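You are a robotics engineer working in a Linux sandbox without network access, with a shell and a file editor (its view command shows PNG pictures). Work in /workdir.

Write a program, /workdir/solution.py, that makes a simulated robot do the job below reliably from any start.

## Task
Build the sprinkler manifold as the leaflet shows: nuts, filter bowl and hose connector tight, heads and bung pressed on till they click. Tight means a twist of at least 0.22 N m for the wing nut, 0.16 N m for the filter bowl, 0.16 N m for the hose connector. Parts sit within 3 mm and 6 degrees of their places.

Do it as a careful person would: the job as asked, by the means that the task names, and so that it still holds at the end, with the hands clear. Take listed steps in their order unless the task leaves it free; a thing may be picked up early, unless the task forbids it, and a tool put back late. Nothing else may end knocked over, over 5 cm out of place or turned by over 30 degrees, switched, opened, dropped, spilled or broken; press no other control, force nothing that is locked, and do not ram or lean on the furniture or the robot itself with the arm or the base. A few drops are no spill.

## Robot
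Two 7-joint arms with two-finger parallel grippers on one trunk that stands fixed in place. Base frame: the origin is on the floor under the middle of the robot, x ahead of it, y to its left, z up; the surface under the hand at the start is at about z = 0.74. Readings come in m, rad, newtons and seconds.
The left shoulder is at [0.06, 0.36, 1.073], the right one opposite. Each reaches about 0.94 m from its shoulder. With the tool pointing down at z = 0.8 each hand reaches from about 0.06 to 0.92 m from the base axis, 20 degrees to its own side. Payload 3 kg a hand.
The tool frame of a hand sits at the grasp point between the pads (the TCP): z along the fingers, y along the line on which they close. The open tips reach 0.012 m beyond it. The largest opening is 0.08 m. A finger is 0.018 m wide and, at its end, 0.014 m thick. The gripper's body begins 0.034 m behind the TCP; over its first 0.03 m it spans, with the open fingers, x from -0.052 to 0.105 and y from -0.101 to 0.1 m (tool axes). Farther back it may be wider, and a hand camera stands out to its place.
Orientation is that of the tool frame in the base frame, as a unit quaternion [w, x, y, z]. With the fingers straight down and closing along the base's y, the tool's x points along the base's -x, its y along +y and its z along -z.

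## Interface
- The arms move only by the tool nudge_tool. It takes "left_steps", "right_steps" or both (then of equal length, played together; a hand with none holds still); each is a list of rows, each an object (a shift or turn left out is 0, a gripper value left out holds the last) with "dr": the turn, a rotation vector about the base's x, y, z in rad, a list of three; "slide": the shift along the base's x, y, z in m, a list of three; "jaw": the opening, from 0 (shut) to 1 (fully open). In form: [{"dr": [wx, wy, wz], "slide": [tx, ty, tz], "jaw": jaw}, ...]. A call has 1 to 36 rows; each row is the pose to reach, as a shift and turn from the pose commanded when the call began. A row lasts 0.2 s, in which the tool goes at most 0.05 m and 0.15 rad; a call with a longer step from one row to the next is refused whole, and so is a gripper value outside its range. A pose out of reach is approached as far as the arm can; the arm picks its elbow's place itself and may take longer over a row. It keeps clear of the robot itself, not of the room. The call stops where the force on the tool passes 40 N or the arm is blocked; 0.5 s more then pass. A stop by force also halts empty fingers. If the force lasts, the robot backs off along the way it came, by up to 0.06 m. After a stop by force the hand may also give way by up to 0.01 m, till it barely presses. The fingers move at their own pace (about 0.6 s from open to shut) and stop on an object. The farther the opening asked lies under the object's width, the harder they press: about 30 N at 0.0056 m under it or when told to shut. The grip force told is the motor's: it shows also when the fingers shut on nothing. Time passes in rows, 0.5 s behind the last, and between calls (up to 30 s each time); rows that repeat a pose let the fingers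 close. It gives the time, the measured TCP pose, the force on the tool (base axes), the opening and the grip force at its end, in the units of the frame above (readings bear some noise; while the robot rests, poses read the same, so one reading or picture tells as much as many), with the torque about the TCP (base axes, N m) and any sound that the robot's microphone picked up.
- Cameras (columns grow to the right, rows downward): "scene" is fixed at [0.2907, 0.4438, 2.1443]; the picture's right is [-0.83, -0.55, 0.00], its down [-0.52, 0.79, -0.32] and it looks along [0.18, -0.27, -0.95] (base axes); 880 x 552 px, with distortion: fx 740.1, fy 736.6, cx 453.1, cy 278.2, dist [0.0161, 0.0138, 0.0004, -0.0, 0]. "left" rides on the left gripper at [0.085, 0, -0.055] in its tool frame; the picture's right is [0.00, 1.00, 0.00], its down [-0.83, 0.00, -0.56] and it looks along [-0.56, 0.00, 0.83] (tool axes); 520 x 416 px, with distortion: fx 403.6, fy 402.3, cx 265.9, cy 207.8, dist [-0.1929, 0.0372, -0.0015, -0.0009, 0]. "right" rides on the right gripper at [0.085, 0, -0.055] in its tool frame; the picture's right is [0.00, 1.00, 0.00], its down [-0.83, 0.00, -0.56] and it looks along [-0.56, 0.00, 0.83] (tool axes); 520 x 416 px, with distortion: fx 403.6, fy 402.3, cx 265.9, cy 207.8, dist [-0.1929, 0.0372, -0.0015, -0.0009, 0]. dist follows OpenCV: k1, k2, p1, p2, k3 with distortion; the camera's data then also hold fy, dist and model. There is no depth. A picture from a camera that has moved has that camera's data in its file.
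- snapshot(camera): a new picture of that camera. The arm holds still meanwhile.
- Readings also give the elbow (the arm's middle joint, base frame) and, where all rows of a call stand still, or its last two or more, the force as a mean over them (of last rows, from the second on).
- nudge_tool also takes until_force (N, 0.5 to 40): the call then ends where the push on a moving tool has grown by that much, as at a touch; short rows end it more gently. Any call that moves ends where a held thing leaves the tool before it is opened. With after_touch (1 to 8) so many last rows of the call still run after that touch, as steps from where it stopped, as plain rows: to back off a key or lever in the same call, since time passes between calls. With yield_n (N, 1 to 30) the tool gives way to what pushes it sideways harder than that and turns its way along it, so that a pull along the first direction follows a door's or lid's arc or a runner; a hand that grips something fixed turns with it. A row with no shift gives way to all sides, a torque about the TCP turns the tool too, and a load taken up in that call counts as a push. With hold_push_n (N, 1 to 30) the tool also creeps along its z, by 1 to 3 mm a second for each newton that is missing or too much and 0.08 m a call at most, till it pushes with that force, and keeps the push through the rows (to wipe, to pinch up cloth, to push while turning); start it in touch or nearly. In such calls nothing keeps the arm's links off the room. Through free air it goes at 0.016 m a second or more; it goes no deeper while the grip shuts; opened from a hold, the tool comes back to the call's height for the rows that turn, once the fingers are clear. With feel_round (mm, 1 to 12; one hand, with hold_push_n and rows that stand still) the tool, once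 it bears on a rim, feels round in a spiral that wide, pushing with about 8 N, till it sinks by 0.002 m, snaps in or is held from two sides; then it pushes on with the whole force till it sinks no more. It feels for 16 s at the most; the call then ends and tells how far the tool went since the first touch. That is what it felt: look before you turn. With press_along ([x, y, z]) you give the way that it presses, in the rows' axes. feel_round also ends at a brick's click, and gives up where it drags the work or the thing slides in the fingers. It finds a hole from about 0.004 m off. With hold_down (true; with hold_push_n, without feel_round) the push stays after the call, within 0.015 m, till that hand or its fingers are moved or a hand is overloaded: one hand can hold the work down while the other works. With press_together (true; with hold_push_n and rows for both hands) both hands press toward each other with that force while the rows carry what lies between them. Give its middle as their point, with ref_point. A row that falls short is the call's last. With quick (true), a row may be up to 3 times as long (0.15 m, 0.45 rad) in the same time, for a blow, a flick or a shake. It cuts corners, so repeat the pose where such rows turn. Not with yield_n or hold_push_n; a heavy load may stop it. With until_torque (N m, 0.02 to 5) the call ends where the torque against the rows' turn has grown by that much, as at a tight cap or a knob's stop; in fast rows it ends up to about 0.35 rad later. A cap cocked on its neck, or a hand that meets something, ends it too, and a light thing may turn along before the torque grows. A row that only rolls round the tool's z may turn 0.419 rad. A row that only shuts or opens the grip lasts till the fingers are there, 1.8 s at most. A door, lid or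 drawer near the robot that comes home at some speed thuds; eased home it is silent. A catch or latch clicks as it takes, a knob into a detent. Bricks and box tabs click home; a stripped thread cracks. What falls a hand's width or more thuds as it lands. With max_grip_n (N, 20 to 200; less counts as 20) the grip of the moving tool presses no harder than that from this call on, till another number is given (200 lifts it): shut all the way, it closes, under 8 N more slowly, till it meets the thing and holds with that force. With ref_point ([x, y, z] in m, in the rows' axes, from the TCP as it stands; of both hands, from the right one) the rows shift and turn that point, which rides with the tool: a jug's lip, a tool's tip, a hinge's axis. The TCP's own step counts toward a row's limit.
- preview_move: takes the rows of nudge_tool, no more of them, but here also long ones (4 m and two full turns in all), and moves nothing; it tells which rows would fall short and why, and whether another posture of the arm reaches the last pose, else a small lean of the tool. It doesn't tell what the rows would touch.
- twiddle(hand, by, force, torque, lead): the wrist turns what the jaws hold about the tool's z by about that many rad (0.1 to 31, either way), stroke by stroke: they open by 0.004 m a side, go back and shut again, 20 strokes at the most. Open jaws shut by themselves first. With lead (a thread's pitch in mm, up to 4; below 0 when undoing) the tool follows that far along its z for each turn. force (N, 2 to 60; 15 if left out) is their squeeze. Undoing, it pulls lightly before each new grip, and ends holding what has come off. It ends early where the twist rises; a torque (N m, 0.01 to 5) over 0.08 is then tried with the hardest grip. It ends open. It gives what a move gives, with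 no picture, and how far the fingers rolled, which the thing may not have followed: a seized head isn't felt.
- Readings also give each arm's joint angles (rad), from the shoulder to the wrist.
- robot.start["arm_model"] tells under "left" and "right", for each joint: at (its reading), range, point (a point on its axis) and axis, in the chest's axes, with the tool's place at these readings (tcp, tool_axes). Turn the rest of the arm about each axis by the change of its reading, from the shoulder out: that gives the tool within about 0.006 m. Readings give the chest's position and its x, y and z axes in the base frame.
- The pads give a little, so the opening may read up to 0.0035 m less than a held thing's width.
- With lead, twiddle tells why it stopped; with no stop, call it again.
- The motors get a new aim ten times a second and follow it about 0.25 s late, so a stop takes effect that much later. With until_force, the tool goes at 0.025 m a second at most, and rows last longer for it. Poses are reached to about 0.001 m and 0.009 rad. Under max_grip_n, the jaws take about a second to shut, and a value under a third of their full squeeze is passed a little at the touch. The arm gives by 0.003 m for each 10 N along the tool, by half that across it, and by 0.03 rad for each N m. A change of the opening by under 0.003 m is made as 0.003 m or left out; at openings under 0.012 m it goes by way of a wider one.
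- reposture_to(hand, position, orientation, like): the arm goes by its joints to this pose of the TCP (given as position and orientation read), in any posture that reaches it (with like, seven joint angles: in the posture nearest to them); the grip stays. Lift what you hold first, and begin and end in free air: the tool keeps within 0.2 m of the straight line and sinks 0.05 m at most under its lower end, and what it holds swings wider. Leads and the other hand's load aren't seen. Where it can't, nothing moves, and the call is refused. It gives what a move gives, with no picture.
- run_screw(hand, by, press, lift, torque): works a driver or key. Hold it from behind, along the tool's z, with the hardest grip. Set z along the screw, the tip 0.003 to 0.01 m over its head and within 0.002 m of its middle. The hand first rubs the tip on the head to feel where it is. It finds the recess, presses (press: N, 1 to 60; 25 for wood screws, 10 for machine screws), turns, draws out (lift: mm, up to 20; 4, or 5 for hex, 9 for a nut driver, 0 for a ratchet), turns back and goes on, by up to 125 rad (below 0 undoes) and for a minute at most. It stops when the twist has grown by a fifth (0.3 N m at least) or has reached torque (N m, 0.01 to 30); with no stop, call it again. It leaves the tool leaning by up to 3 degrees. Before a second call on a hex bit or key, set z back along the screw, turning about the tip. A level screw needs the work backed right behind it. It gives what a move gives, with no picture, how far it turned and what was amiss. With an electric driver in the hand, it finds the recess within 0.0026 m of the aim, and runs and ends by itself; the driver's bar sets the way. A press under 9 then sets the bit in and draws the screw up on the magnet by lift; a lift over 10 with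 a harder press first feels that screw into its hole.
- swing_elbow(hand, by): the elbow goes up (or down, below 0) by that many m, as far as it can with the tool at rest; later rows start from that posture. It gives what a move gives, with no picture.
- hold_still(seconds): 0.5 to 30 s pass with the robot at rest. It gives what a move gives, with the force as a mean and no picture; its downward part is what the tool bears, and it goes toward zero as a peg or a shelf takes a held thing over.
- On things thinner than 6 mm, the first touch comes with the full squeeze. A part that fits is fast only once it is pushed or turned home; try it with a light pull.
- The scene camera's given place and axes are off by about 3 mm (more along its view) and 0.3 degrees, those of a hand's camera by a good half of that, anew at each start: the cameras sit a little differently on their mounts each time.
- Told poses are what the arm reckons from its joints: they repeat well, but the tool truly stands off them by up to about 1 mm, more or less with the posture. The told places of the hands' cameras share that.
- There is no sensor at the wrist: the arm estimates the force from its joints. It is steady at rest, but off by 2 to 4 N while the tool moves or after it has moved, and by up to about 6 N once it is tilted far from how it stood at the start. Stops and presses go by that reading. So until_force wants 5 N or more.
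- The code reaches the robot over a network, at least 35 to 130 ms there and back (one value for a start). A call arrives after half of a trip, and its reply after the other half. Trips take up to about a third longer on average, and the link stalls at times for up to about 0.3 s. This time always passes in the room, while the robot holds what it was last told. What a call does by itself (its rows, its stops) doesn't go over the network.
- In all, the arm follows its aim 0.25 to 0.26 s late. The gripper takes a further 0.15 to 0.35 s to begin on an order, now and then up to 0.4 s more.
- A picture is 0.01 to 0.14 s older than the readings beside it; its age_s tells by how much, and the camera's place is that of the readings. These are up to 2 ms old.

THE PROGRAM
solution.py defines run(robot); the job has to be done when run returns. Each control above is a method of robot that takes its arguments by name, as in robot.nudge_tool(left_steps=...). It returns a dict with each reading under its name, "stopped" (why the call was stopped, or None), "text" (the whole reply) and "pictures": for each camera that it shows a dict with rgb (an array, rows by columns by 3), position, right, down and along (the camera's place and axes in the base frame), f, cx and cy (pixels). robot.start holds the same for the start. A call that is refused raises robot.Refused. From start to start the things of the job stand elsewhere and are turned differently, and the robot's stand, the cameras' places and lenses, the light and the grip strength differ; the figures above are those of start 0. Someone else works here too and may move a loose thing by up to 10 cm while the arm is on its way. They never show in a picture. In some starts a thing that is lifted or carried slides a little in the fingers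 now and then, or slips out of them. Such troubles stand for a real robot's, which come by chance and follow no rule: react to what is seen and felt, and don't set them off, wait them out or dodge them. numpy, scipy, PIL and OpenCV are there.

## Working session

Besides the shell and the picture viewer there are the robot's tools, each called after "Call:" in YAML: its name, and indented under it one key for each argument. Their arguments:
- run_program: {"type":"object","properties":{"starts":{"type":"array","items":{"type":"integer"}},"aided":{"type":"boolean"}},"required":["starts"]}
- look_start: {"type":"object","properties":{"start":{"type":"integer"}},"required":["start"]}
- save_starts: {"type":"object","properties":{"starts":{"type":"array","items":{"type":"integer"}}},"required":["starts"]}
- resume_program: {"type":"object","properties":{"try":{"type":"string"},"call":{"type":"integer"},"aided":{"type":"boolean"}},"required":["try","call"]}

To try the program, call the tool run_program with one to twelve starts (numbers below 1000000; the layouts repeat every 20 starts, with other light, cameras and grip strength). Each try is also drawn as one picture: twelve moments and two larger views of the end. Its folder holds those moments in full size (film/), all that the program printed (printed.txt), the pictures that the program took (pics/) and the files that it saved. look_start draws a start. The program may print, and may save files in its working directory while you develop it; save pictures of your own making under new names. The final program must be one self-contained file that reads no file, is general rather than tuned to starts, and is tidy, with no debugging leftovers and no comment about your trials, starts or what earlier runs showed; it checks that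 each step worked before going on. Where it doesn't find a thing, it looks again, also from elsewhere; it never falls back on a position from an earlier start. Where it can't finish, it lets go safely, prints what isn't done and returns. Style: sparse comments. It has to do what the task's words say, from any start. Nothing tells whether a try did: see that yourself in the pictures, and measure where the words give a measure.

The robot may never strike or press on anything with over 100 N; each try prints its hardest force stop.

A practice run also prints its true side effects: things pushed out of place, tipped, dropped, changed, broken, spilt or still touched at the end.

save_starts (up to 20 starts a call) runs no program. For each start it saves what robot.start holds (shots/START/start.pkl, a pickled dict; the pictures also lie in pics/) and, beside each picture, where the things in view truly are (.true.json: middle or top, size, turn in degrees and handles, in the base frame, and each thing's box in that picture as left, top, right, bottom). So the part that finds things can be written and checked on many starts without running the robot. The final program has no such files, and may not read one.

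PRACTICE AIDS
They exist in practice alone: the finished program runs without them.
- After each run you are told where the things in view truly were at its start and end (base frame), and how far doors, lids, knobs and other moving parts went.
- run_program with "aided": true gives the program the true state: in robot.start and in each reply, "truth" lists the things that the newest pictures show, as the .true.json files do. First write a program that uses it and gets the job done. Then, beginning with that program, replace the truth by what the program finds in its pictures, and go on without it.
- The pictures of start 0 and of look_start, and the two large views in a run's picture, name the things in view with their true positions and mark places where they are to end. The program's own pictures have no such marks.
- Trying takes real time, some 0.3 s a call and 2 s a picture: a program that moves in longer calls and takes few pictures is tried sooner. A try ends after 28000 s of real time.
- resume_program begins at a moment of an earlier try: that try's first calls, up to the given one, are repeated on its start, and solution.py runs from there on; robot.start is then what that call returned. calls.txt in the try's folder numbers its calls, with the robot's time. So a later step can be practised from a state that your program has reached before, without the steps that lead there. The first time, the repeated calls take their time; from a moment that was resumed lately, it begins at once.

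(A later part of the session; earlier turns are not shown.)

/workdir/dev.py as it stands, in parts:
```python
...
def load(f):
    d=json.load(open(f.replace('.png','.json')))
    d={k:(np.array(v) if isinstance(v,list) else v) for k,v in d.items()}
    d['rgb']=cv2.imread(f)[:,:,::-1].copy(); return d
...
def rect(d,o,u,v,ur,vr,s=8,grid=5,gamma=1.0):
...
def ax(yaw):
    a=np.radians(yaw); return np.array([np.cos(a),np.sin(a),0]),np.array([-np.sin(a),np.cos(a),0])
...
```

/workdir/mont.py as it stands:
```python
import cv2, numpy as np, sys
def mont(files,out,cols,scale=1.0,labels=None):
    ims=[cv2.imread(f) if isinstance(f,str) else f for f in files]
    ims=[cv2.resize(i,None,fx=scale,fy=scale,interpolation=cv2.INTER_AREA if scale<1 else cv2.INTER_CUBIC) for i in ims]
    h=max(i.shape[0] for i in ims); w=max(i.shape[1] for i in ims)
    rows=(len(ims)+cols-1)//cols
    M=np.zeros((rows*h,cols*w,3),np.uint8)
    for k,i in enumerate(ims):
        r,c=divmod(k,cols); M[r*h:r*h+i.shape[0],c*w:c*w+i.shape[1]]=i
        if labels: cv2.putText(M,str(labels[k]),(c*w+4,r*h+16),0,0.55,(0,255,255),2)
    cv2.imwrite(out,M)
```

View /workdir/v/a.png

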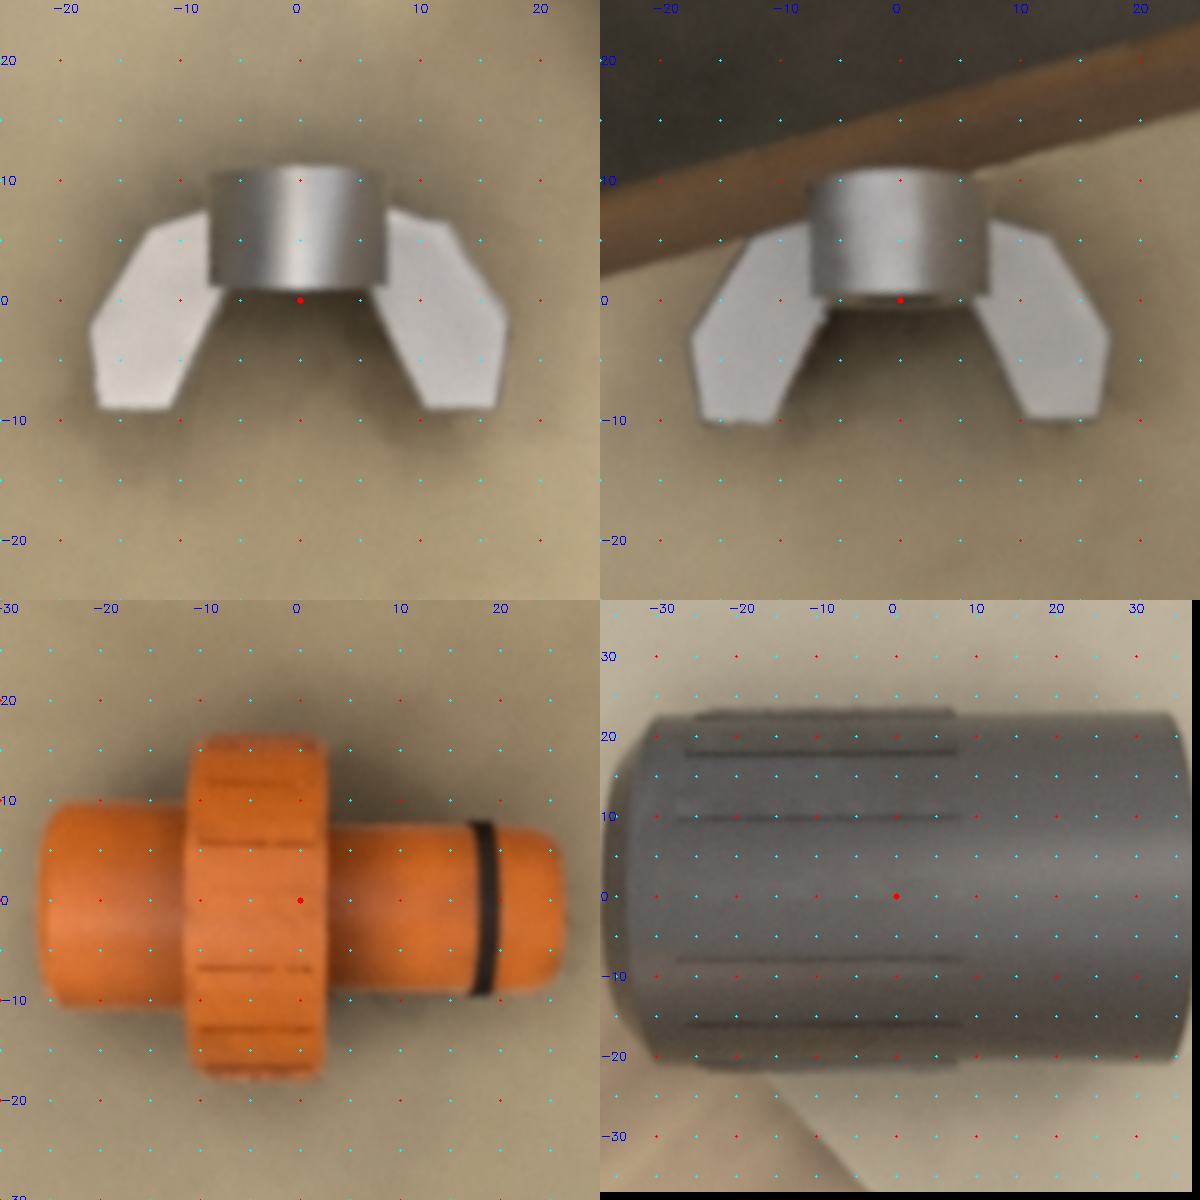

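View /workdir/v/b.png

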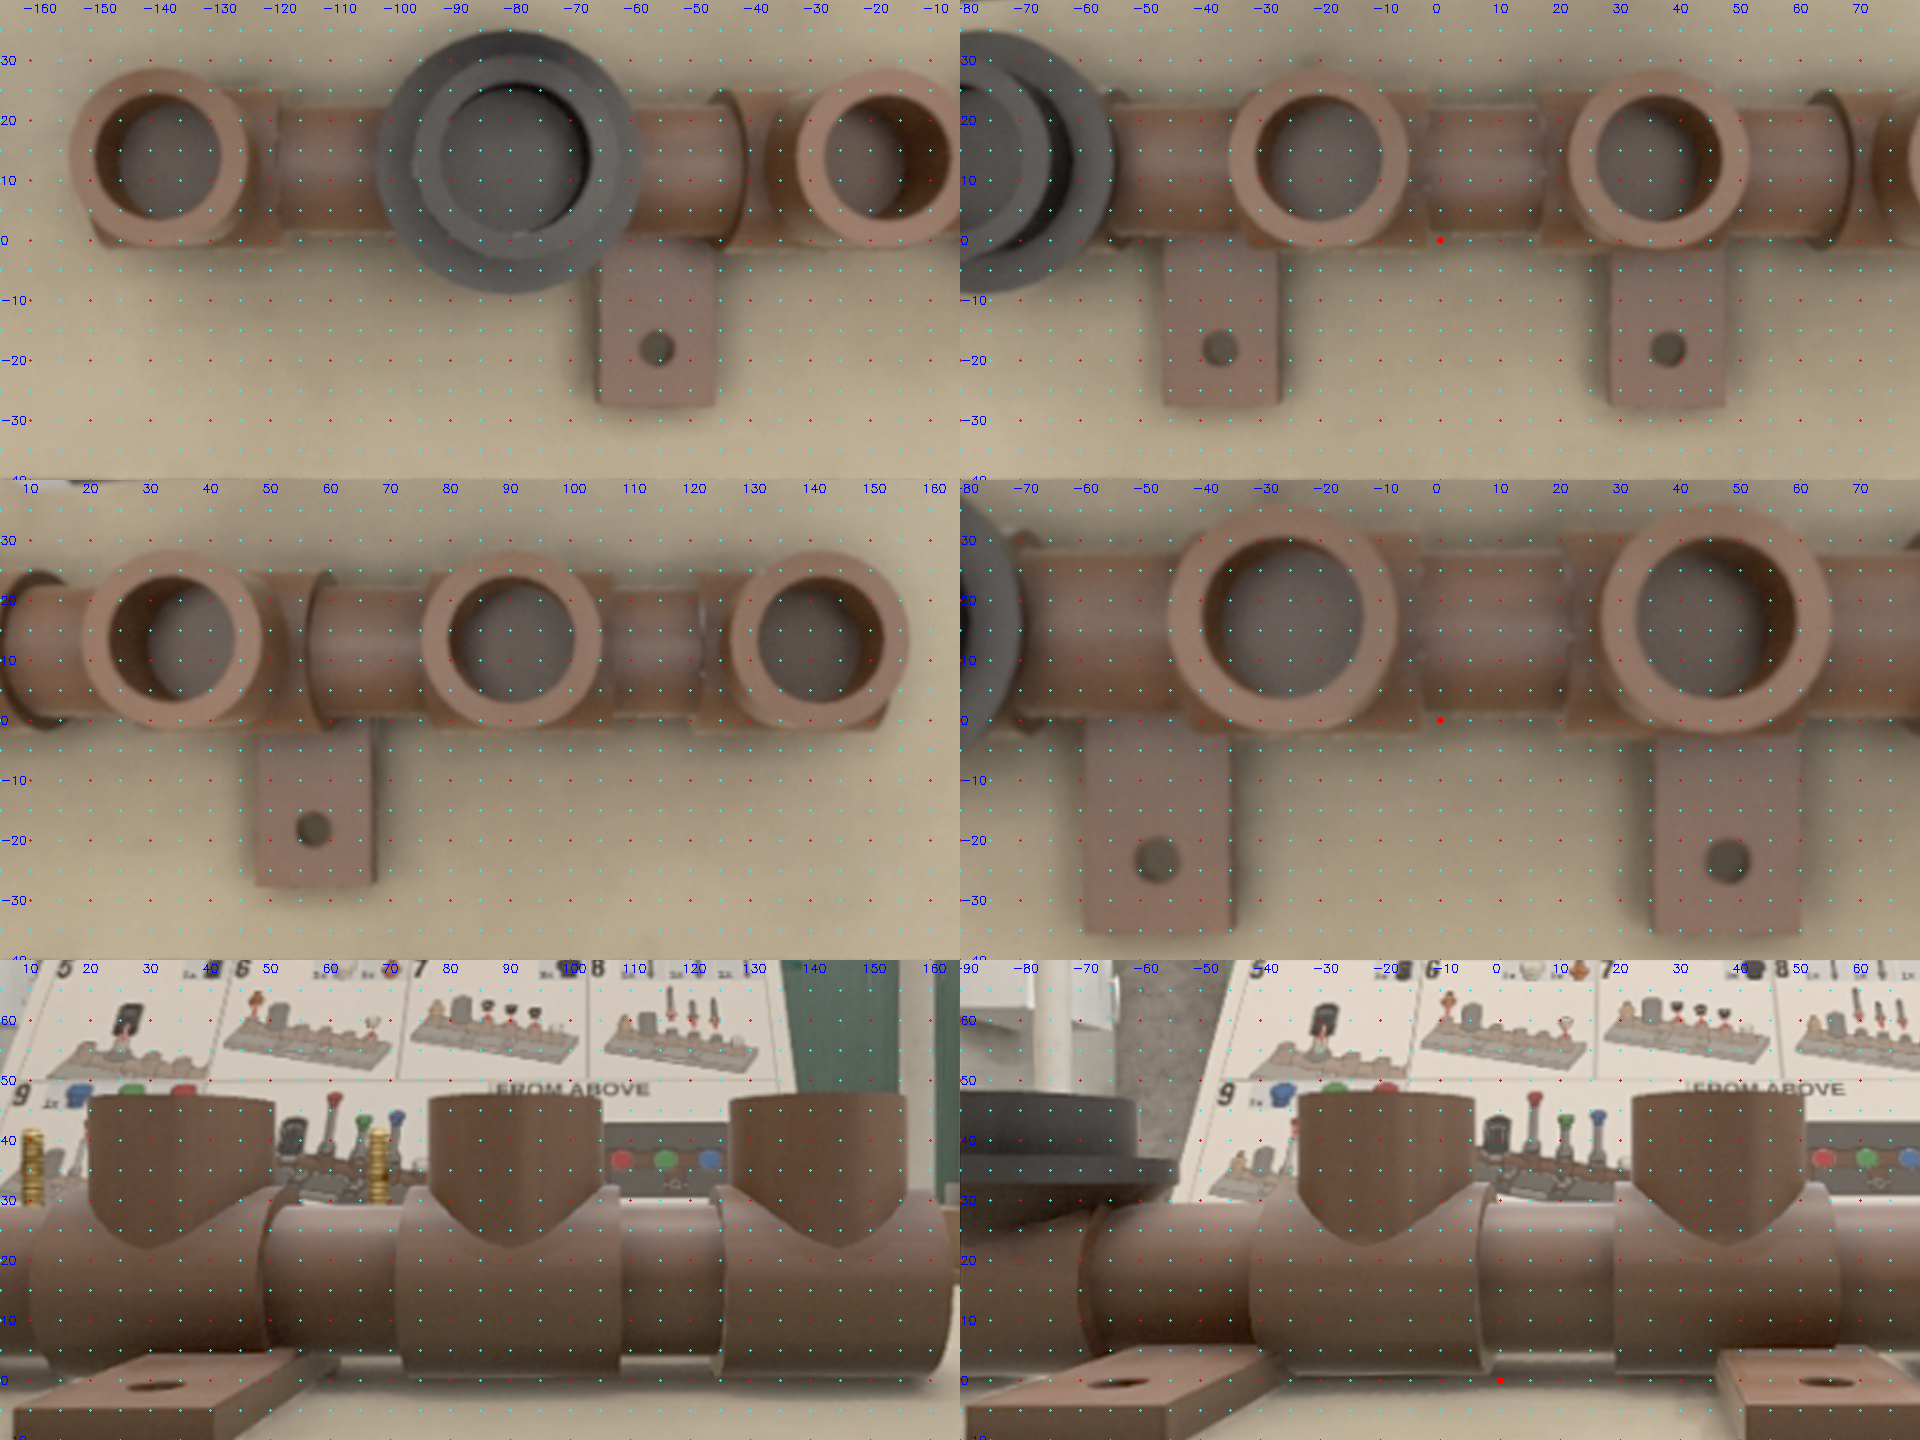

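```bash
cd /workdir
python3 -c "
from dev import *
for i in range(20):
    T={}
    for c in ['scene','left','right']:
        for t in json.load(open(f'shots/{i}/pics/000_{c}.true.json'))['things']: T[t['name']]=t
    if 'mounting slab' in T: print(T['mounting slab'],T['riser block'],T['long riser'],T['medium riser'])
    r=T['long riser']; u,v=ax(r['yaw']); c=np.array(r['centre'])-0.293*u-0.03*v
    def d(uu,vv):
        p=c+uu*u+vv*v; return min(np.hypot(p[0]-0.06,p[1]-0.36),np.hypot(p[0]-0.06,p[1]+0.36))
    print(i,c[:2].round(3),r['yaw'],'nuts',[round(d(x,-0.035),3) for x in (-0.0475,0.0475)],'ports',[round(d(x,0.003),3) for x in (-0.138,-0.08,-0.02,0.035,0.09,0.14)])
D='runs/005_start3/pics/'; E='runs/003_start3/pics/'
def side(f,c,h,w=20,s=8,g=0.7):
    d=load(f); w_=np.array(c)-d['position']; w_[2]=0; w_/=np.linalg.norm(w_); u=np.cross(w_,Z)
    return rect(d,c,u,Z,(-w,w),(-10,h+10),s,gamma=g)
ims=[side(D+'009_right.png',[0.609,-0.33,0.752],85),side(D+'006_right.png',[0.609,-0.33,0.752],85),side(E+'055_right.png',[0.609,-0.33,0.752],85),side(E+'037_left.png' if 0 else E+'042_left.png',[0.604,0.317,0.752],85)]
a=[side(D+'009_right.png',[0.595,-0.376,0.752],30),side(E+'052_right.png',[0.45,-0.403,0.752],30,g=0.5)]
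ims.append(np.vstack(a))
a=[side(E+'044_left.png',[0.538,0.202,0.752],30),side(D+'009_right.png',[0.519,-0.45,0.752],30,g=0.5)]
ims.append(np.vstack(a))
mont(ims,'v/a.png',6)
u,v=ax(-95); c=np.array([0.655,-0.308,0.77])-0.293*u-0.03*v
mont([rect(load(D+'052_left.png'),c,u,v,(-190,190),(-80,80),3,10),rect(load(D+'055_left.png'),c-v*0.034-Z*0.018,u,Z,(-100,100),(-10,60),6),rect(load(D+'009_right.png'),[0.655,-0.308,0.752],u,Z,(-110,110),(-10,135),4)],'v/b.png',1)
"
```

```text
0 [ 0.68  -0.005] -96.0 nuts [np.float64(0.669), np.float64(0.658)] ports [np.float64(0.677), np.float64(0.693), np.float64(0.714), np.float64(0.697), np.float64(0.668), np.float64(0.645)]
1 [0.79  0.042] -95.0 nuts [np.float64(0.748), np.float64(0.778)] ports [np.float64(0.766), np.float64(0.777), np.float64(0.792), np.float64(0.81), np.float64(0.789), np.float64(0.767)]
2 [0.649 0.115] -85.0 nuts [np.float64(0.585), np.float64(0.631)] ports [np.float64(0.589), np.float64(0.607), np.float64(0.631), np.float64(0.657), np.float64(0.686), np.float64(0.691)]
3 [ 0.651 -0.014] -95.0 nuts [np.float64(0.646), np.float64(0.629)] ports [np.float64(0.65), np.float64(0.669), np.float64(0.693), np.float64(0.668), np.float64(0.64), np.float64(0.617)]
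4 [0.799 0.117] -89.0 nuts [np.float64(0.73), np.float64(0.762)] ports [np.float64(0.747), np.float64(0.758), np.float64(0.774), np.float64(0.793), np.float64(0.814), np.float64(0.817)]
5 [ 0.706 -0.018] -93.0 nuts [np.float64(0.696), np.float64(0.677)] ports [np.float64(0.699), np.float64(0.718), np.float64(0.742), np.float64(0.717), np.float64(0.692), np.float64(0.673)]
6 [0.757 0.046] -93.0 nuts [np.float64(0.716), np.float64(0.751)] ports [np.float64(0.729), np.float64(0.742), np.float64(0.761), np.float64(0.781), np.float64(0.764), np.float64(0.742)]
7 [0.743 0.053] -90.0 nuts [np.float64(0.698), np.float64(0.739)] ports [np.float64(0.707), np.float64(0.723), np.float64(0.744), np.float64(0.767), np.float64(0.758), np.float64(0.738)]
8 [0.698 0.027] -94.0 nuts [np.float64(0.669), np.float64(0.69)] ports [np.float64(0.679), np.float64(0.694), np.float64(0.714), np.float64(0.729), np.float64(0.7), np.float64(0.678)]
9 [ 0.779 -0.015] -88.0 nuts [np.float64(0.757), np.float64(0.747)] ports [np.float64(0.755), np.float64(0.777), np.float64(0.804), np.float64(0.787), np.float64(0.768), np.float64(0.755)]
10 [0.69  0.007] -96.0 nuts [np.float64(0.672), np.float64(0.673)] ports [np.float64(0.682), np.float64(0.697), np.float64(0.717), np.float64(0.711), np.float64(0.682), np.float64(0.658)]
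11 [0.801 0.014] -90.0 nuts [np.float64(0.767), np.float64(0.778)] ports [np.float64(0.773), np.float64(0.79), np.float64(0.812), np.float64(0.818), np.float64(0.796), np.float64(0.78)]
12 [ 0.8   -0.012] -89.0 nuts [np.float64(0.775), np.float64(0.767)] ports [np.float64(0.776), np.float64(0.797), np.float64(0.822), np.float64(0.807), np.float64(0.788), np.float64(0.774)]
13 [0.752 0.093] -85.0 nuts [np.float64(0.689), np.float64(0.733)] ports [np.float64(0.695), np.float64(0.713), np.float64(0.735), np.float64(0.76), np.float64(0.788), np.float64(0.773)]
14 [0.806 0.04 ] -91.0 nuts [np.float64(0.762), np.float64(0.793)] ports [np.float64(0.773), np.float64(0.788), np.float64(0.807), np.float64(0.828), np.float64(0.809), np.float64(0.791)]
15 [0.8   0.112] -90.0 nuts [np.float64(0.733), np.float64(0.764)] ports [np.float64(0.751), np.float64(0.762), np.float64(0.777), np.float64(0.795), np.float64(0.816), np.float64(0.814)]
{'name': 'mounting slab', 'centre': [0.668, 0.164, 0.775], 'size': [0.34, 0.11, 0.047], 'yaw': -86.0, 'tilt': 0, 'foot_top_z': [0.752, 0.799], 'box': [456, 59, 547, 167]} {'name': 'riser block', 'centre': [0.721, -0.129, 0.764], 'size': [0.17, 0.05, 0.024], 'yaw': -86.0, 'tilt': 0, 'foot_top_z': [0.752, 0.776], 'box': [281, 119, 441, 178]} {'name': 'long riser', 'centre': [0.721, -0.129, 0.818], 'size': [0.024, 0.024, 0.12], 'yaw': -86.0, 'tilt': 0, 'foot_top_z': [0.758, 0.878], 'box': [350, 144, 390, 210]} {'name': 'medium riser', 'centre': [0.718, -0.069, 0.808], 'size': [0.024, 0.024, 0.1], 'yaw': -86.0, 'tilt': 0, 'foot_top_z': [0.758, 0.858], 'box': [404, 141, 446, 194]}
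16 [0.671 0.161] -86.0 nuts [np.float64(0.593), np.float64(0.63)] ports [np.float64(0.607), np.float64(0.62), np.float64(0.638), np.float64(0.659), np.float64(0.684), np.float64(0.709)]
17 [ 0.821 -0.087] -95.0 nuts [np.float64(0.799), np.float64(0.757)] ports [np.float64(0.835), np.float64(0.848), np.float64(0.82), np.float64(0.797), np.float64(0.778), np.float64(0.763)]
18 [0.727 0.107] -88.0 nuts [np.float64(0.663), np.float64(0.702)] ports [np.float64(0.675), np.float64(0.689), np.float64(0.709), np.float64(0.73), np.float64(0.755), np.float64(0.75)]
19 [0.673 0.037] -89.0 nuts [np.float64(0.64), np.float64(0.676)] ports [np.float64(0.641), np.float64(0.661), np.float64(0.686), np.float64(0.713), np.float64(0.69), np.float64(0.67)]
```

View /workdir/v/a.png

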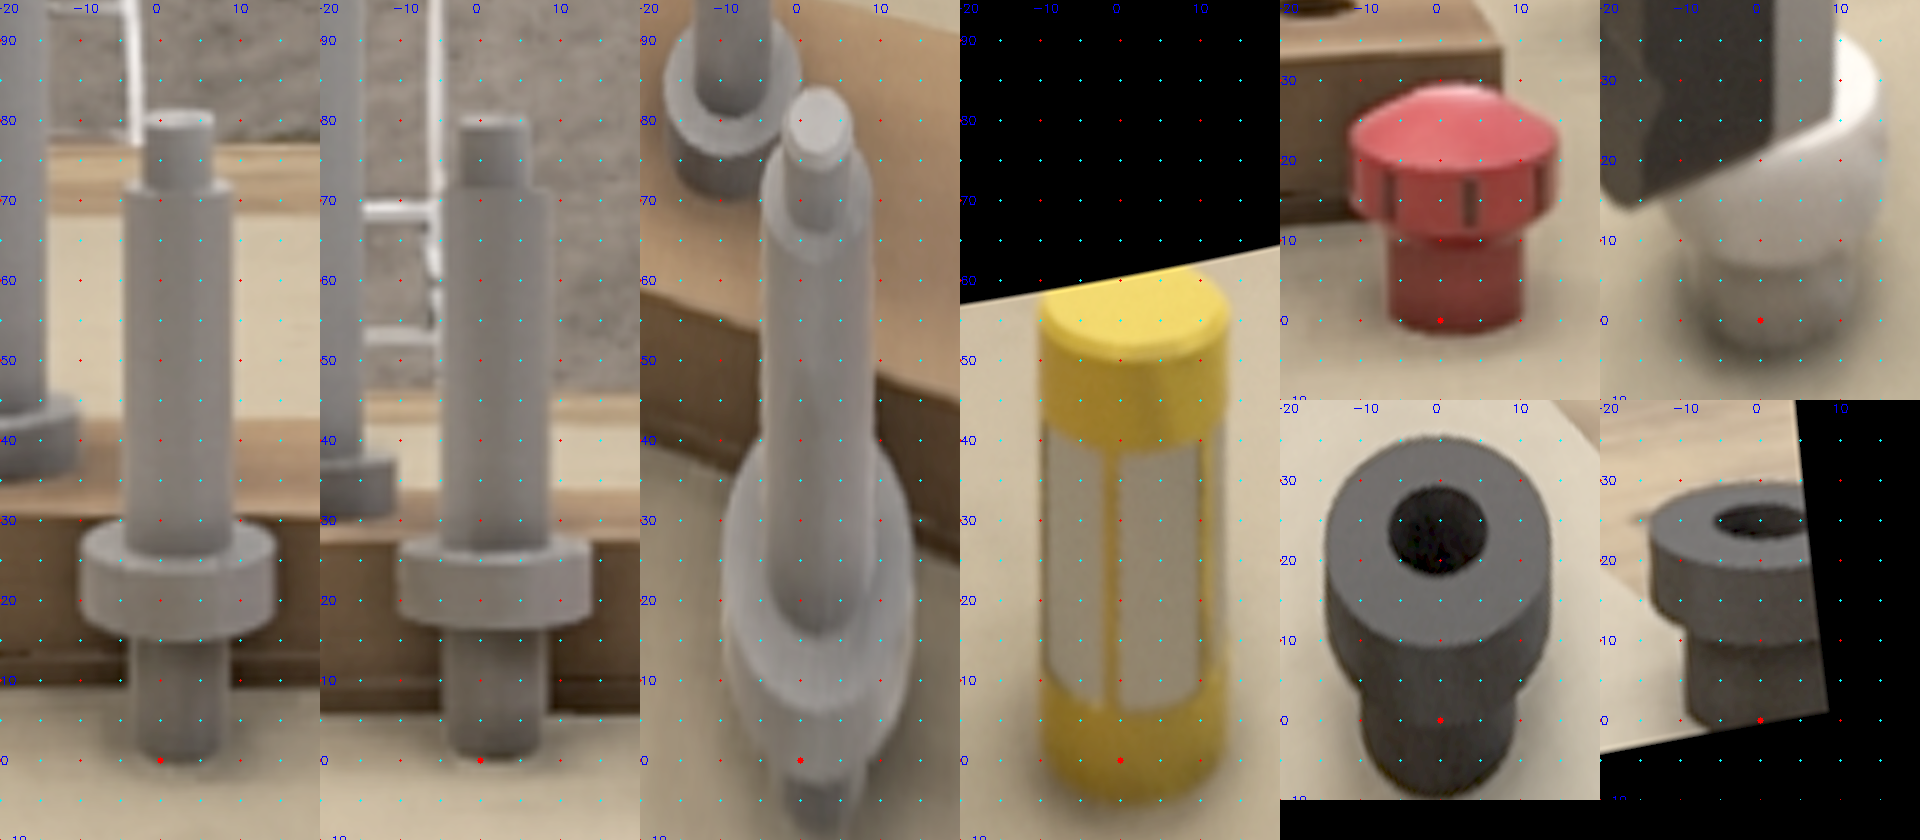

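View /workdir/v/b.png

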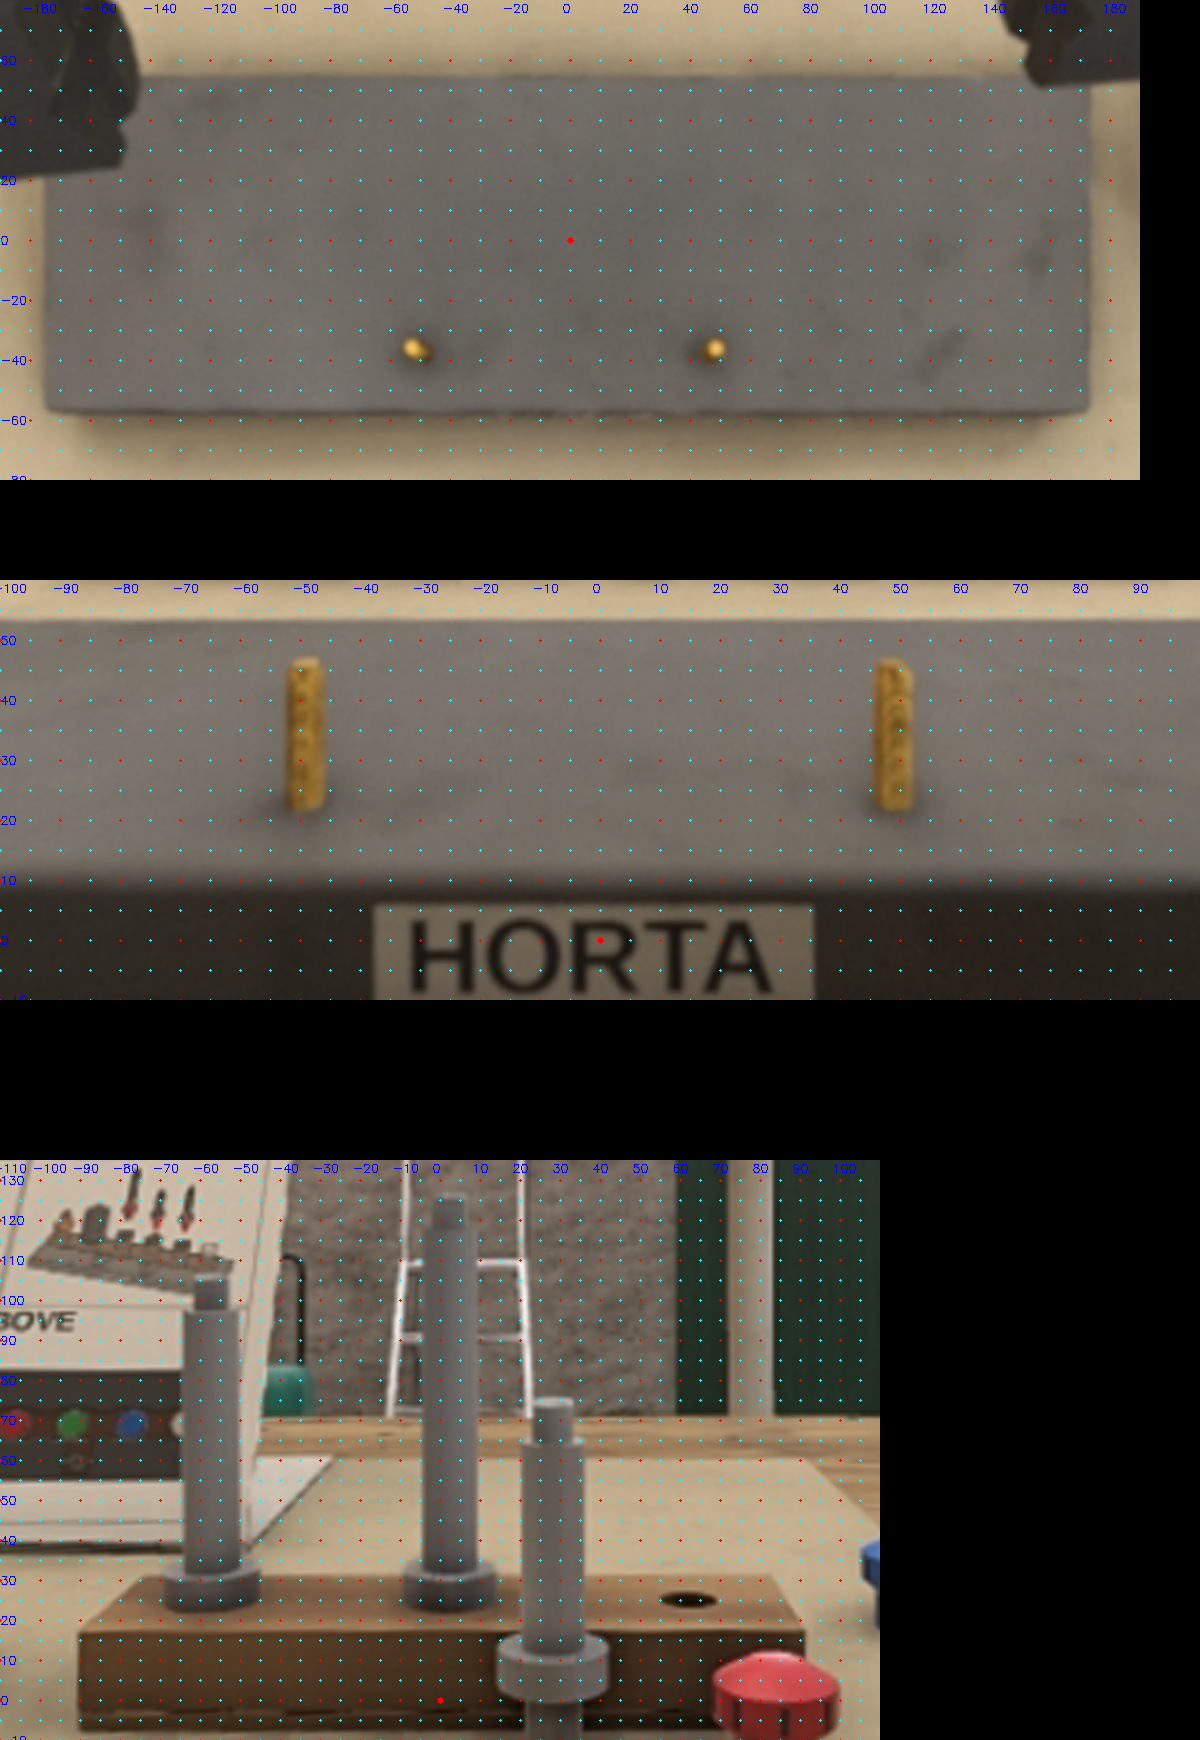

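```bash
cd /workdir
mkdir -p src; cat > src/a_base.py <<'E'
"""Builds the sprinkler manifold in the order of its leaflet."""
import cv2
import numpy as np
from scipy.ndimage import gaussian_filter1d
from scipy.spatial import ConvexHull
from scipy.spatial.transform import Rotation

MM = 0.001
UP = np.array([0.0, 0.0, 1.0])
MAT_Z = 0.752
TABLE_Z = 0.740
CAMERA_AT = np.array([0.085, 0.0, -0.055])
CAMERA_ALONG = np.array([-0.56, 0.0, 0.83])


class Trouble(Exception):
    """A step did not work out."""


def turn(vector):
    return Rotation.from_rotvec(vector).as_matrix()


def rotvec(matrix):
    return Rotation.from_matrix(matrix).as_rotvec()


def unit(v):
    return v / np.maximum(np.linalg.norm(v, axis=-1, keepdims=True), 1e-12)


def norm(v):
    return np.linalg.norm(v, axis=-1)


def wrap(degrees, period=360.0):
    return (degrees + period / 2) % period - period / 2


def heading(v):
    return np.degrees(np.arctan2(v[..., 1], v[..., 0]))


def level(yaw):
    return np.array([np.cos(np.radians(yaw)), np.sin(np.radians(yaw)), 0.0])


def about_z(yaw):
    return turn(UP * np.radians(yaw))


def tool_axes(yaw, pitch):
    """Fingers down; a positive pitch points them along the yaw and lowers the camera."""
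    yaw, pitch = np.broadcast_arrays(np.radians(yaw), np.radians(pitch))
    cy, sy, cp, sp = np.cos(yaw), np.sin(yaw), np.cos(pitch), np.sin(pitch)
    rows = [[-cy * cp, -sy, cy * sp], [-sy * cp, cy, sy * sp], [-sp, 0 * sp, -cp]]
    return np.moveaxis(np.array(rows), (0, 1), (-2, -1))


class Pose:
    def __init__(self, p=(0.0, 0.0, 0.0), R=np.eye(3)):
        self.p, self.R = np.array(p, float), np.array(R, float)

    def __call__(self, points):
        return np.asarray(points, float) @ self.R.T + self.p

    def __mul__(self, other):
        return Pose(self(other.p), self.R @ other.R)

    def inverse(self):
        return Pose(-self.p @ self.R, self.R.T)

    def shifted(self, by):
        return Pose(self.p + by, self.R)

    @property
    def axis(self):
        return self.R[:, 2]

    @property
    def yaw(self):
        return heading(self.R[:, 0])


E
cat > src/e_arm.py <<'E'
# ---------------------------------------------------------------- arms

class Arm:
    def __init__(self, robot, side):
        self.robot, self.side = robot, side
        self.sign = 1 if side == "left" else -1
        model = robot.start["arm_model"][side]
        chest = Pose(robot.start["chest position"], np.array(robot.start["chest axes"]).T)
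        self.q0, self.limits = np.array(model["at"]), np.array(model["range"])
        self.points, self.axes = chest(model["point"]), unit(np.array(model["axis"]) @ chest.R.T)
        self.home = chest * Pose(model["tcp"], np.array(model["tool_axes"]).T)
        self.shoulder = self.points[0]
        self.yaw = 0.0
        self.mount = Pose()
        self.held = None
        self.read(robot.start)

    def read(self, reply):
        w, x, y, z = reply[self.side + "_orientation"]
        self.pose = Pose(reply[self.side + "_position"], Rotation.from_quat([x, y, z, w]).as_matrix())
        self.opening = reply[self.side + "_opening"]
        self.force = np.array(reply[self.side + "_force"])
        self.torque = np.array(reply[self.side + "_ft_torque"])
        self.joints = np.array(reply[self.side + "_joint angles"])
        self.yaw += wrap(heading(self.pose.R[:, 1]) - 90 - self.yaw)
        self.pitch = np.degrees(np.arctan2(-self.pose.R[2, 0], -self.pose.R[2, 2]))
        self.reply = reply
        return reply

    def bearing(self, p):
        return heading(np.asarray(p) - self.shoulder)

    def forward(self, q):
        n = len(q)
        R, t = np.tile(np.eye(3), (n, 1, 1)), np.zeros((n, 3))
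        points, axes = np.zeros((n, 7, 3)), np.zeros((n, 7, 3))
        for j in range(7):
            points[:, j], axes[:, j] = R @ self.points[j] + t, R @ self.axes[j]
            R = R @ turn(np.outer(q[:, j] - self.q0[j], self.axes[j]))
            t = points[:, j] - R @ self.points[j]
        return R @ self.home.p + t, R @ self.home.R, points, axes

    def postures(self, p, yaw, pitch):
        """Elbow-up joint angles for many tool poses, and whether each is usable."""
        yaw, pitch = np.broadcast_arrays(np.atleast_1d(yaw), np.atleast_1d(pitch))
        p, goal = np.broadcast_to(p, (len(yaw), 3)), tool_axes(yaw, pitch)
        swing = self.bearing(p - 0.2 * goal[:, :, 2])
        q = np.tile([0.0, 0.5, 0.0, 1.7, 0.0, 0.9, 0.0], (len(yaw), 1))
        q[:, 0] = np.radians(swing) * self.axes[0, 2]
        q[:, 6] = np.radians(yaw - swing) * np.sign(self.axes[6, 2])
        stiff = np.array([1, 1, 0.15, 1, 1, 1, 1])
        for _ in range(25):
            tcp, R, points, axes = self.forward(q)
            error = np.hstack([p - tcp, 0.2 * rotvec(goal @ R.transpose(0, 2, 1))])
            J = np.concatenate([np.cross(axes, tcp[:, None] - points), 0.2 * axes], 2) * stiff[:, None]
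            step = J @ np.linalg.solve(J.transpose(0, 2, 1) @ J + 2e-4 * np.eye(6), error[..., None])
            step = step[..., 0] * stiff
            q += step / np.maximum(1, np.abs(step).max(1, keepdims=True) / 0.4)
            q[:, 3] = np.maximum(q[:, 3], 0.55)
        margin = np.minimum(q - self.limits[:, 0], self.limits[:, 1] - q).min(1)
        return q, (norm(error) < 0.001) & (margin > 0.12) & (q[:, 3] > 0.7), points

    def send(self, poses, jaw=None, **options):
        rows = [{"slide": (pose.p - self.pose.p).tolist(),
                 "dr": rotvec(pose.R @ self.pose.R.T).tolist()} for pose in poses]
        if jaw is not None:
            rows[0]["jaw"] = float(np.clip(jaw / 0.08, 0, 1))
        return self.read(self.robot.nudge_tool(**{self.side + "_steps": rows}, **options))

    def follow(self, stations, jaw=None, step=0.045, **options):
        """Goes through (position, yaw, pitch) stations; returns whether nothing stopped it."""
        path, last = [], np.array([*self.pose.p, self.yaw, self.pitch])
        for p, yaw, pitch in stations:
            now = np.array([*p, yaw, pitch])
            way = now - last
            count = int(np.ceil(max(norm(way[:3]) / step, np.hypot(*way[3:]) / 7.6, 1e-6)))
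            path += [last + way * k / count for k in range(1, count + 1)]
            last = now
        for first in range(0, len(path), 36):
            part = path[first:first + 36]
            reply = self.send([Pose(s[:3], tool_axes(*s[3:])) for s in part], jaw, **options)
            if reply["stopped"] or norm(self.pose.p - part[-1][:3]) > 0.012:
                return False
            self.yaw = part[-1][3] + wrap(self.yaw - part[-1][3])
        return True


E
cat > c1.py <<'E'
import pickle
def run(robot):
    A={s:Arm(robot,s) for s in ('left','right')}
    T=[]; log=[]
    def add(o):
        for t in o['truth']:
            if not any(k['name']==t['name'] and norm(np.array(k['centre'])-t['centre'])<0.01 for k in T): T.append(t)
    add(robot.start)
    def snap(a,tag):
        o=robot.snapshot(camera=a.side); a.read(o); add(o)
        pic={k:v for k,v in o['pictures'][a.side].items() if k!='rgb'}
        log.append(dict(tag=tag,side=a.side,p=a.pose.p,R=a.pose.R,open=a.opening,q=a.joints,truth=o['truth'],pic=pic))
    def go(a,p,yaw,pitch):
        q,ok,_=a.postures(p,yaw,pitch)
        if not ok[0]: return False
        if not a.follow([(p,yaw,pitch)]): print('fail',a.reply['text'][-200:])
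        log.append(dict(tag='ik',q=q[0],got=a.joints,p=p,yaw=yaw,pitch=pitch,at=a.pose.p,side=a.side))
        return True
    def look(a,t,dist,yaw,pitch,tag):
        R=tool_axes(yaw,pitch); p=np.array(t)-R@(CAMERA_ALONG*dist+CAMERA_AT)
        if go(a,p,yaw,pitch): snap(a,tag)
        else: print('noreach',tag)
    for a in A.values():
        look(a,[0.66,0.2*a.sign,MAT_Z],0.55,-12*a.sign,-10,'first')
    r=[t for t in T if t['name']=='long riser'][0]
    u=level(r['yaw']); v=level(r['yaw']+90); c=np.array(r['centre'])-0.293*u-0.03*v; c[2]=MAT_Z
    for a in A.values():
        look(a,c-a.sign*0.26*u-0.09*v,0.40,r['yaw']+90,-14,'survey')
        look(a,c-a.sign*0.38*u+0.0*v,0.42,r['yaw']+90+a.sign*10,-4,'survey')
    pipe=[t for t in T if t['name']=='manifold pipe'][0]
    for a in A.values():
        p=np.array(pipe['centre'])+[0,0.03*a.sign,0.15]
        for yaw in (-70,0,70): go(a,p,yaw*a.sign,0); snap(a,'calib')
        go(a,p+[0,0,0.05],0,0)
        if a.side=='left':
            look(a,c-0.036*v+0.03*UP,0.2,r['yaw']+90,5,'studs')
            go(a,a.pose.p+[0,0,0.05],0,0)
            look(a,c+0.17*v+0.07*UP,0.3,r['yaw']+90,15,'leaflet')
        for t in sorted(T,key=lambda t:t['centre'][1]*a.sign):
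            if t['name'] in('manifold pipe','mounting slab','riser block'): continue
            if (t['name'].split()[-1] in('riser','head','grommet'))!=(a.side=='right'): continue
            p=np.array(t['centre']); p[2]=t['foot_top_z'][1]+0.055
            if a.side=='right':
                d=min(np.hypot(*(p-k['centre'])[:2]) for k in T if 'riser' in k['name'])
                if d<0.14: p[2]=max(p[2],0.90)
            else: p[2]=max(p[2],0.84)
            yaw=a.bearing(p)
            for pitch in (0,10,20,30):
                if a.postures(p,yaw,pitch)[1][0]: break
            p=p-level(yaw)*np.tan(np.radians(pitch))*(p[2]-t['centre'][2])
            hi=0.93 if a.side=='right' else 0.87
            a.follow([([*a.pose.p[:2],max(hi,a.pose.p[2])],a.yaw,a.pitch),([*p[:2],max(hi,p[2])],yaw,pitch),(p,yaw,pitch)])
            snap(a,t['name']); log[-1]['thing']=t
        a.follow([([*a.pose.p[:2],1.0],a.yaw,0),([0.5,0.45*a.sign,1.1],0,0)])
    pickle.dump(dict(log=log,T=T,slab=(c,r['yaw'])),open('log.pkl','wb'))
E
cat src/a_base.py src/e_arm.py c1.py > solution.py
python3 - <<'E'
import pickle,time
exec(open('/workdir/solution.py').read())
class Rb: start=pickle.load(open('/workdir/shots/0/start.pkl','rb'))
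for s in ('left','right'):
    a=Arm(Rb,s); print(a.home.R.round(2).tolist(),a.yaw,a.pitch,a.postures(a.pose.p,0,0)[:2],a.joints)
a=Arm(Rb,'left'); print(a.postures([0.8,0.26,0.7671],-90,35)[:2], a.postures([0.72,0.24,0.7868],-90,-60)[:2])
t=time.time(); Y,P=np.meshgrid(np.arange(-210,130,10),np.arange(-60,50,10)); q,ok,_=a.postures([0.9,0.36,0.77],Y.ravel(),P.ravel()); print(time.time()-t)
for r,p in zip(ok.reshape(Y.shape),P[:,0]): print('%4d'%p,''.join('#' if x else '.' for x in r))
E
```

```text
[[-1.0, 0.0, -0.0], [0.0, 1.0, 0.0], [0.0, 0.0, -1.0]] 0.0 -0.11459152082900123 (array([[ 1.21091573e-01, -4.86211778e-02, -4.75886440e-06,
         2.03694961e+00, -1.01417323e-04,  1.15321761e+00,
         1.21424252e-01]]), array([ True])) [ 0.072 -0.047  0.049  2.035  0.003  1.155  0.119]
[[-1.0, 0.0, 0.0], [0.0, 1.0, 0.0], [-0.0, 0.0, -1.0]] 0.0 -0.0 (array([[ 2.99632911e-01,  1.08408890e-01,  5.61392423e-07,
         1.84483106e+00, -1.41915118e-05,  1.18842732e+00,
         2.99483563e-01]]), array([ True])) [ 0.213  0.108  0.093  1.845 -0.01   1.189  0.307]
(array([[ 0.00707194,  1.07825532,  0.01840906,  1.21282294,  0.73741955,
         0.98455365, -2.01712244]]), array([ True])) (array([[ 0.43066445,  1.09113675, -0.01933819,  1.22374921, -0.9016683 ,
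         1.48385295, -0.74562981]]), array([ True]))
0.10774469375610352
 -60 ..#######.........................
 -50 ...#######.......................#
 -40 ...######.........................
 -30 ...######.........................
 -20 ..######..........................
 -10 ..................................
   0 ..................................
  10 ..................................
  20 .................#########........
  30 ................###########.......
  40 ................###########.......
```

Call:
run_program:
  starts: [20,29]
  aided: true

```text
start 20: the program crashed; ended at 2 s after 2 calls; force stops 0; side effects: none; picture: runs/006_start20/film.png
truly, at the start (base frame, m): manifold pipe middle [0.53, 0.013, 0.775], turned -96.0 degrees; rubber grommet middle [0.487, -0.171, 0.763], turned 161.0 degrees; long riser middle [0.679, -0.3, 0.818], turned -96.0 degrees; rubber grommet middle [0.53, -0.242, 0.763], turned -159.0 degrees; short riser middle [0.745, -0.403, 0.762], turned 50.0 degrees; rubber grommet middle [0.451, -0.335, 0.763], turned -150.0 degrees; medium riser middle [0.686, -0.24, 0.808], turned -96.0 degrees; filter screen middle [0.518, 0.237, 0.779], turned 4.0 degrees; wing nut middle [0.564, 0.304, 0.759], turned -125.0 degrees; wing nut middle [0.555, 0.368, 0.759], turned -53.0 degrees; red sprinkler head middle [0.598, -0.25, 0.765], turned -165.0 degrees; green sprinkler head middle [0.541, -0.177, 0.765], turned 154.0 degrees; blue sprinkler head middle [0.584, -0.091, 0.765], turned -14.0 degrees; filter bowl middle [0.687, 0.37, 0.773], turned -179.0 degrees; hose connector middle [0.754, 0.35, 0.768], turned 78.0 degrees; flushing bung middle [0.842, 0.352, 0.765], turned 54.0 degrees
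truly, at the end (base frame, m): manifold pipe middle [0.53, 0.013, 0.775], turned -96.0 degrees; rubber grommet middle [0.487, -0.171, 0.763], turned 161.0 degrees; long riser middle [0.679, -0.3, 0.818], turned -96.0 degrees; rubber grommet middle [0.53, -0.242, 0.763], turned -159.0 degrees; short riser middle [0.745, -0.403, 0.762], turned 50.0 degrees; rubber grommet middle [0.451, -0.335, 0.763], turned -150.0 degrees; medium riser middle [0.686, -0.24, 0.808], turned -96.0 degrees; filter screen middle [0.518, 0.237, 0.779], turned 4.0 degrees; wing nut middle [0.564, 0.304, 0.759], turned -125.0 degrees; wing nut middle [0.555, 0.368, 0.759], turned -53.0 degrees; red sprinkler head middle [0.598, -0.25, 0.765], turned -165.0 degrees; green sprinkler head middle [0.541, -0.177, 0.765], turned 154.0 degrees; blue sprinkler head middle [0.584, -0.091, 0.765], turned -14.0 degrees; filter bowl middle [0.687, 0.37, 0.773], turned -179.0 degrees; hose connector middle [0.754, 0.35, 0.768], turned 78.0 degrees; flushing bung middle [0.842, 0.352, 0.765], turned 54.0 degrees
Traceback (most recent call last):
  File "solution.py", line 195, in run
    look(a,[0.66,0.2*a.sign,MAT_Z],0.55,-12*a.sign,-10,'first')
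    ~~~~^^^^^^^^^^^^^^^^^^^^^^^^^^^^^^^^^^^^^^^^^^^^^^^^^^^^^^^
  File "solution.py", line 192, in look
    if go(a,p,yaw,pitch): snap(a,tag)
                          ~~~~^^^^^^^
  File "solution.py", line 181, in snap
    o=robot.snapshot(camera=a.side); a.read(o); add(o)
                                     ~~~~~~^^^
  File "solution.py", line 103, in read
    w, x, y, z = reply[self.side + "_orientation"]
                 ~~~~~^^^^^^^^^^^^^^^^^^^^^^^^^^^^
KeyError: 'left_orientation'

start 29: the program crashed; ended at 2 s after 2 calls; force stops 0; side effects: none; picture: runs/006_start29/film.png
truly, at the start (base frame, m): manifold pipe middle [0.627, -0.02, 0.775], turned -88.0 degrees; rubber grommet middle [0.597, -0.453, 0.763], turned 142.0 degrees; long riser middle [0.819, -0.307, 0.818], turned -88.0 degrees; rubber grommet middle [0.612, -0.224, 0.763], turned -17.0 degrees; short riser middle [0.736, -0.415, 0.792], turned -129.0 degrees; rubber grommet middle [0.776, -0.477, 0.753], turned -32.0 degrees; medium riser middle [0.817, -0.247, 0.808], turned -88.0 degrees; filter screen middle [0.57, 0.274, 0.779], turned 141.0 degrees; wing nut middle [0.717, 0.259, 0.759], turned 5.0 degrees; wing nut middle [0.768, 0.252, 0.759], turned -23.0 degrees; red sprinkler head middle [0.86, -0.506, 0.753], turned 75.0 degrees; green sprinkler head middle [0.633, -0.387, 0.765], turned 17.0 degrees; blue sprinkler head middle [0.728, -0.238, 0.765], turned -22.0 degrees; filter bowl middle [0.608, 0.203, 0.773], turned 27.0 degrees; hose connector middle [0.747, 0.389, 0.768], turned 118.0 degrees; flushing bung middle [0.607, 0.354, 0.765], turned 153.0 degrees
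truly, at the end (base frame, m): manifold pipe middle [0.627, -0.02, 0.775], turned -88.0 degrees; rubber grommet middle [0.597, -0.453, 0.763], turned 142.0 degrees; long riser middle [0.819, -0.307, 0.818], turned -88.0 degrees; rubber grommet middle [0.612, -0.224, 0.763], turned -17.0 degrees; short riser middle [0.736, -0.415, 0.792], turned -129.0 degrees; rubber grommet middle [0.776, -0.477, 0.753], turned -32.0 degrees; medium riser middle [0.817, -0.247, 0.808], turned -88.0 degrees; filter screen middle [0.57, 0.274, 0.779], turned 141.0 degrees; wing nut middle [0.717, 0.259, 0.759], turned 5.0 degrees; wing nut middle [0.768, 0.252, 0.759], turned -23.0 degrees; red sprinkler head middle [0.86, -0.506, 0.753], turned 75.0 degrees; green sprinkler head middle [0.633, -0.387, 0.765], turned 17.0 degrees; blue sprinkler head middle [0.728, -0.238, 0.765], turned -22.0 degrees; filter bowl middle [0.608, 0.203, 0.773], turned 27.0 degrees; hose connector middle [0.747, 0.389, 0.768], turned 118.0 degrees; flushing bung middle [0.607, 0.354, 0.765], turned 153.0 degrees
Traceback (most recent call last):
  File "solution.py", line 195, in run
    look(a,[0.66,0.2*a.sign,MAT_Z],0.55,-12*a.sign,-10,'first')
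    ~~~~^^^^^^^^^^^^^^^^^^^^^^^^^^^^^^^^^^^^^^^^^^^^^^^^^^^^^^^
  File "solution.py", line 192, in look
    if go(a,p,yaw,pitch): snap(a,tag)
                          ~~~~^^^^^^^
  File "solution.py", line 181, in snap
    o=robot.snapshot(camera=a.side); a.read(o); add(o)
                                     ~~~~~~^^^
  File "solution.py", line 103, in read
    w, x, y, z = reply[self.side + "_orientation"]
                 ~~~~~^^^^^^^^^^^^^^^^^^^^^^^^^^^^
KeyError: 'left_orientation'
```

```bash
cd /workdir; ls runs; d=$(ls -d runs/* | tail -1); ls $d; python3 -c "
from mont import *
import glob
f=sorted(glob.glob('$d/pics/*.png'))[3:]
mont([cv2.imread(x)[::-1,::-1].copy() for x in f],'v/a.png',6,0.6,[x[-13:-4] for x in f])"
```

```text
002_start3
003_start3
004_start3
005_start3
006_start20
006_start29
calls.txt
film
film.png
pics
printed.txt
solution.py
```

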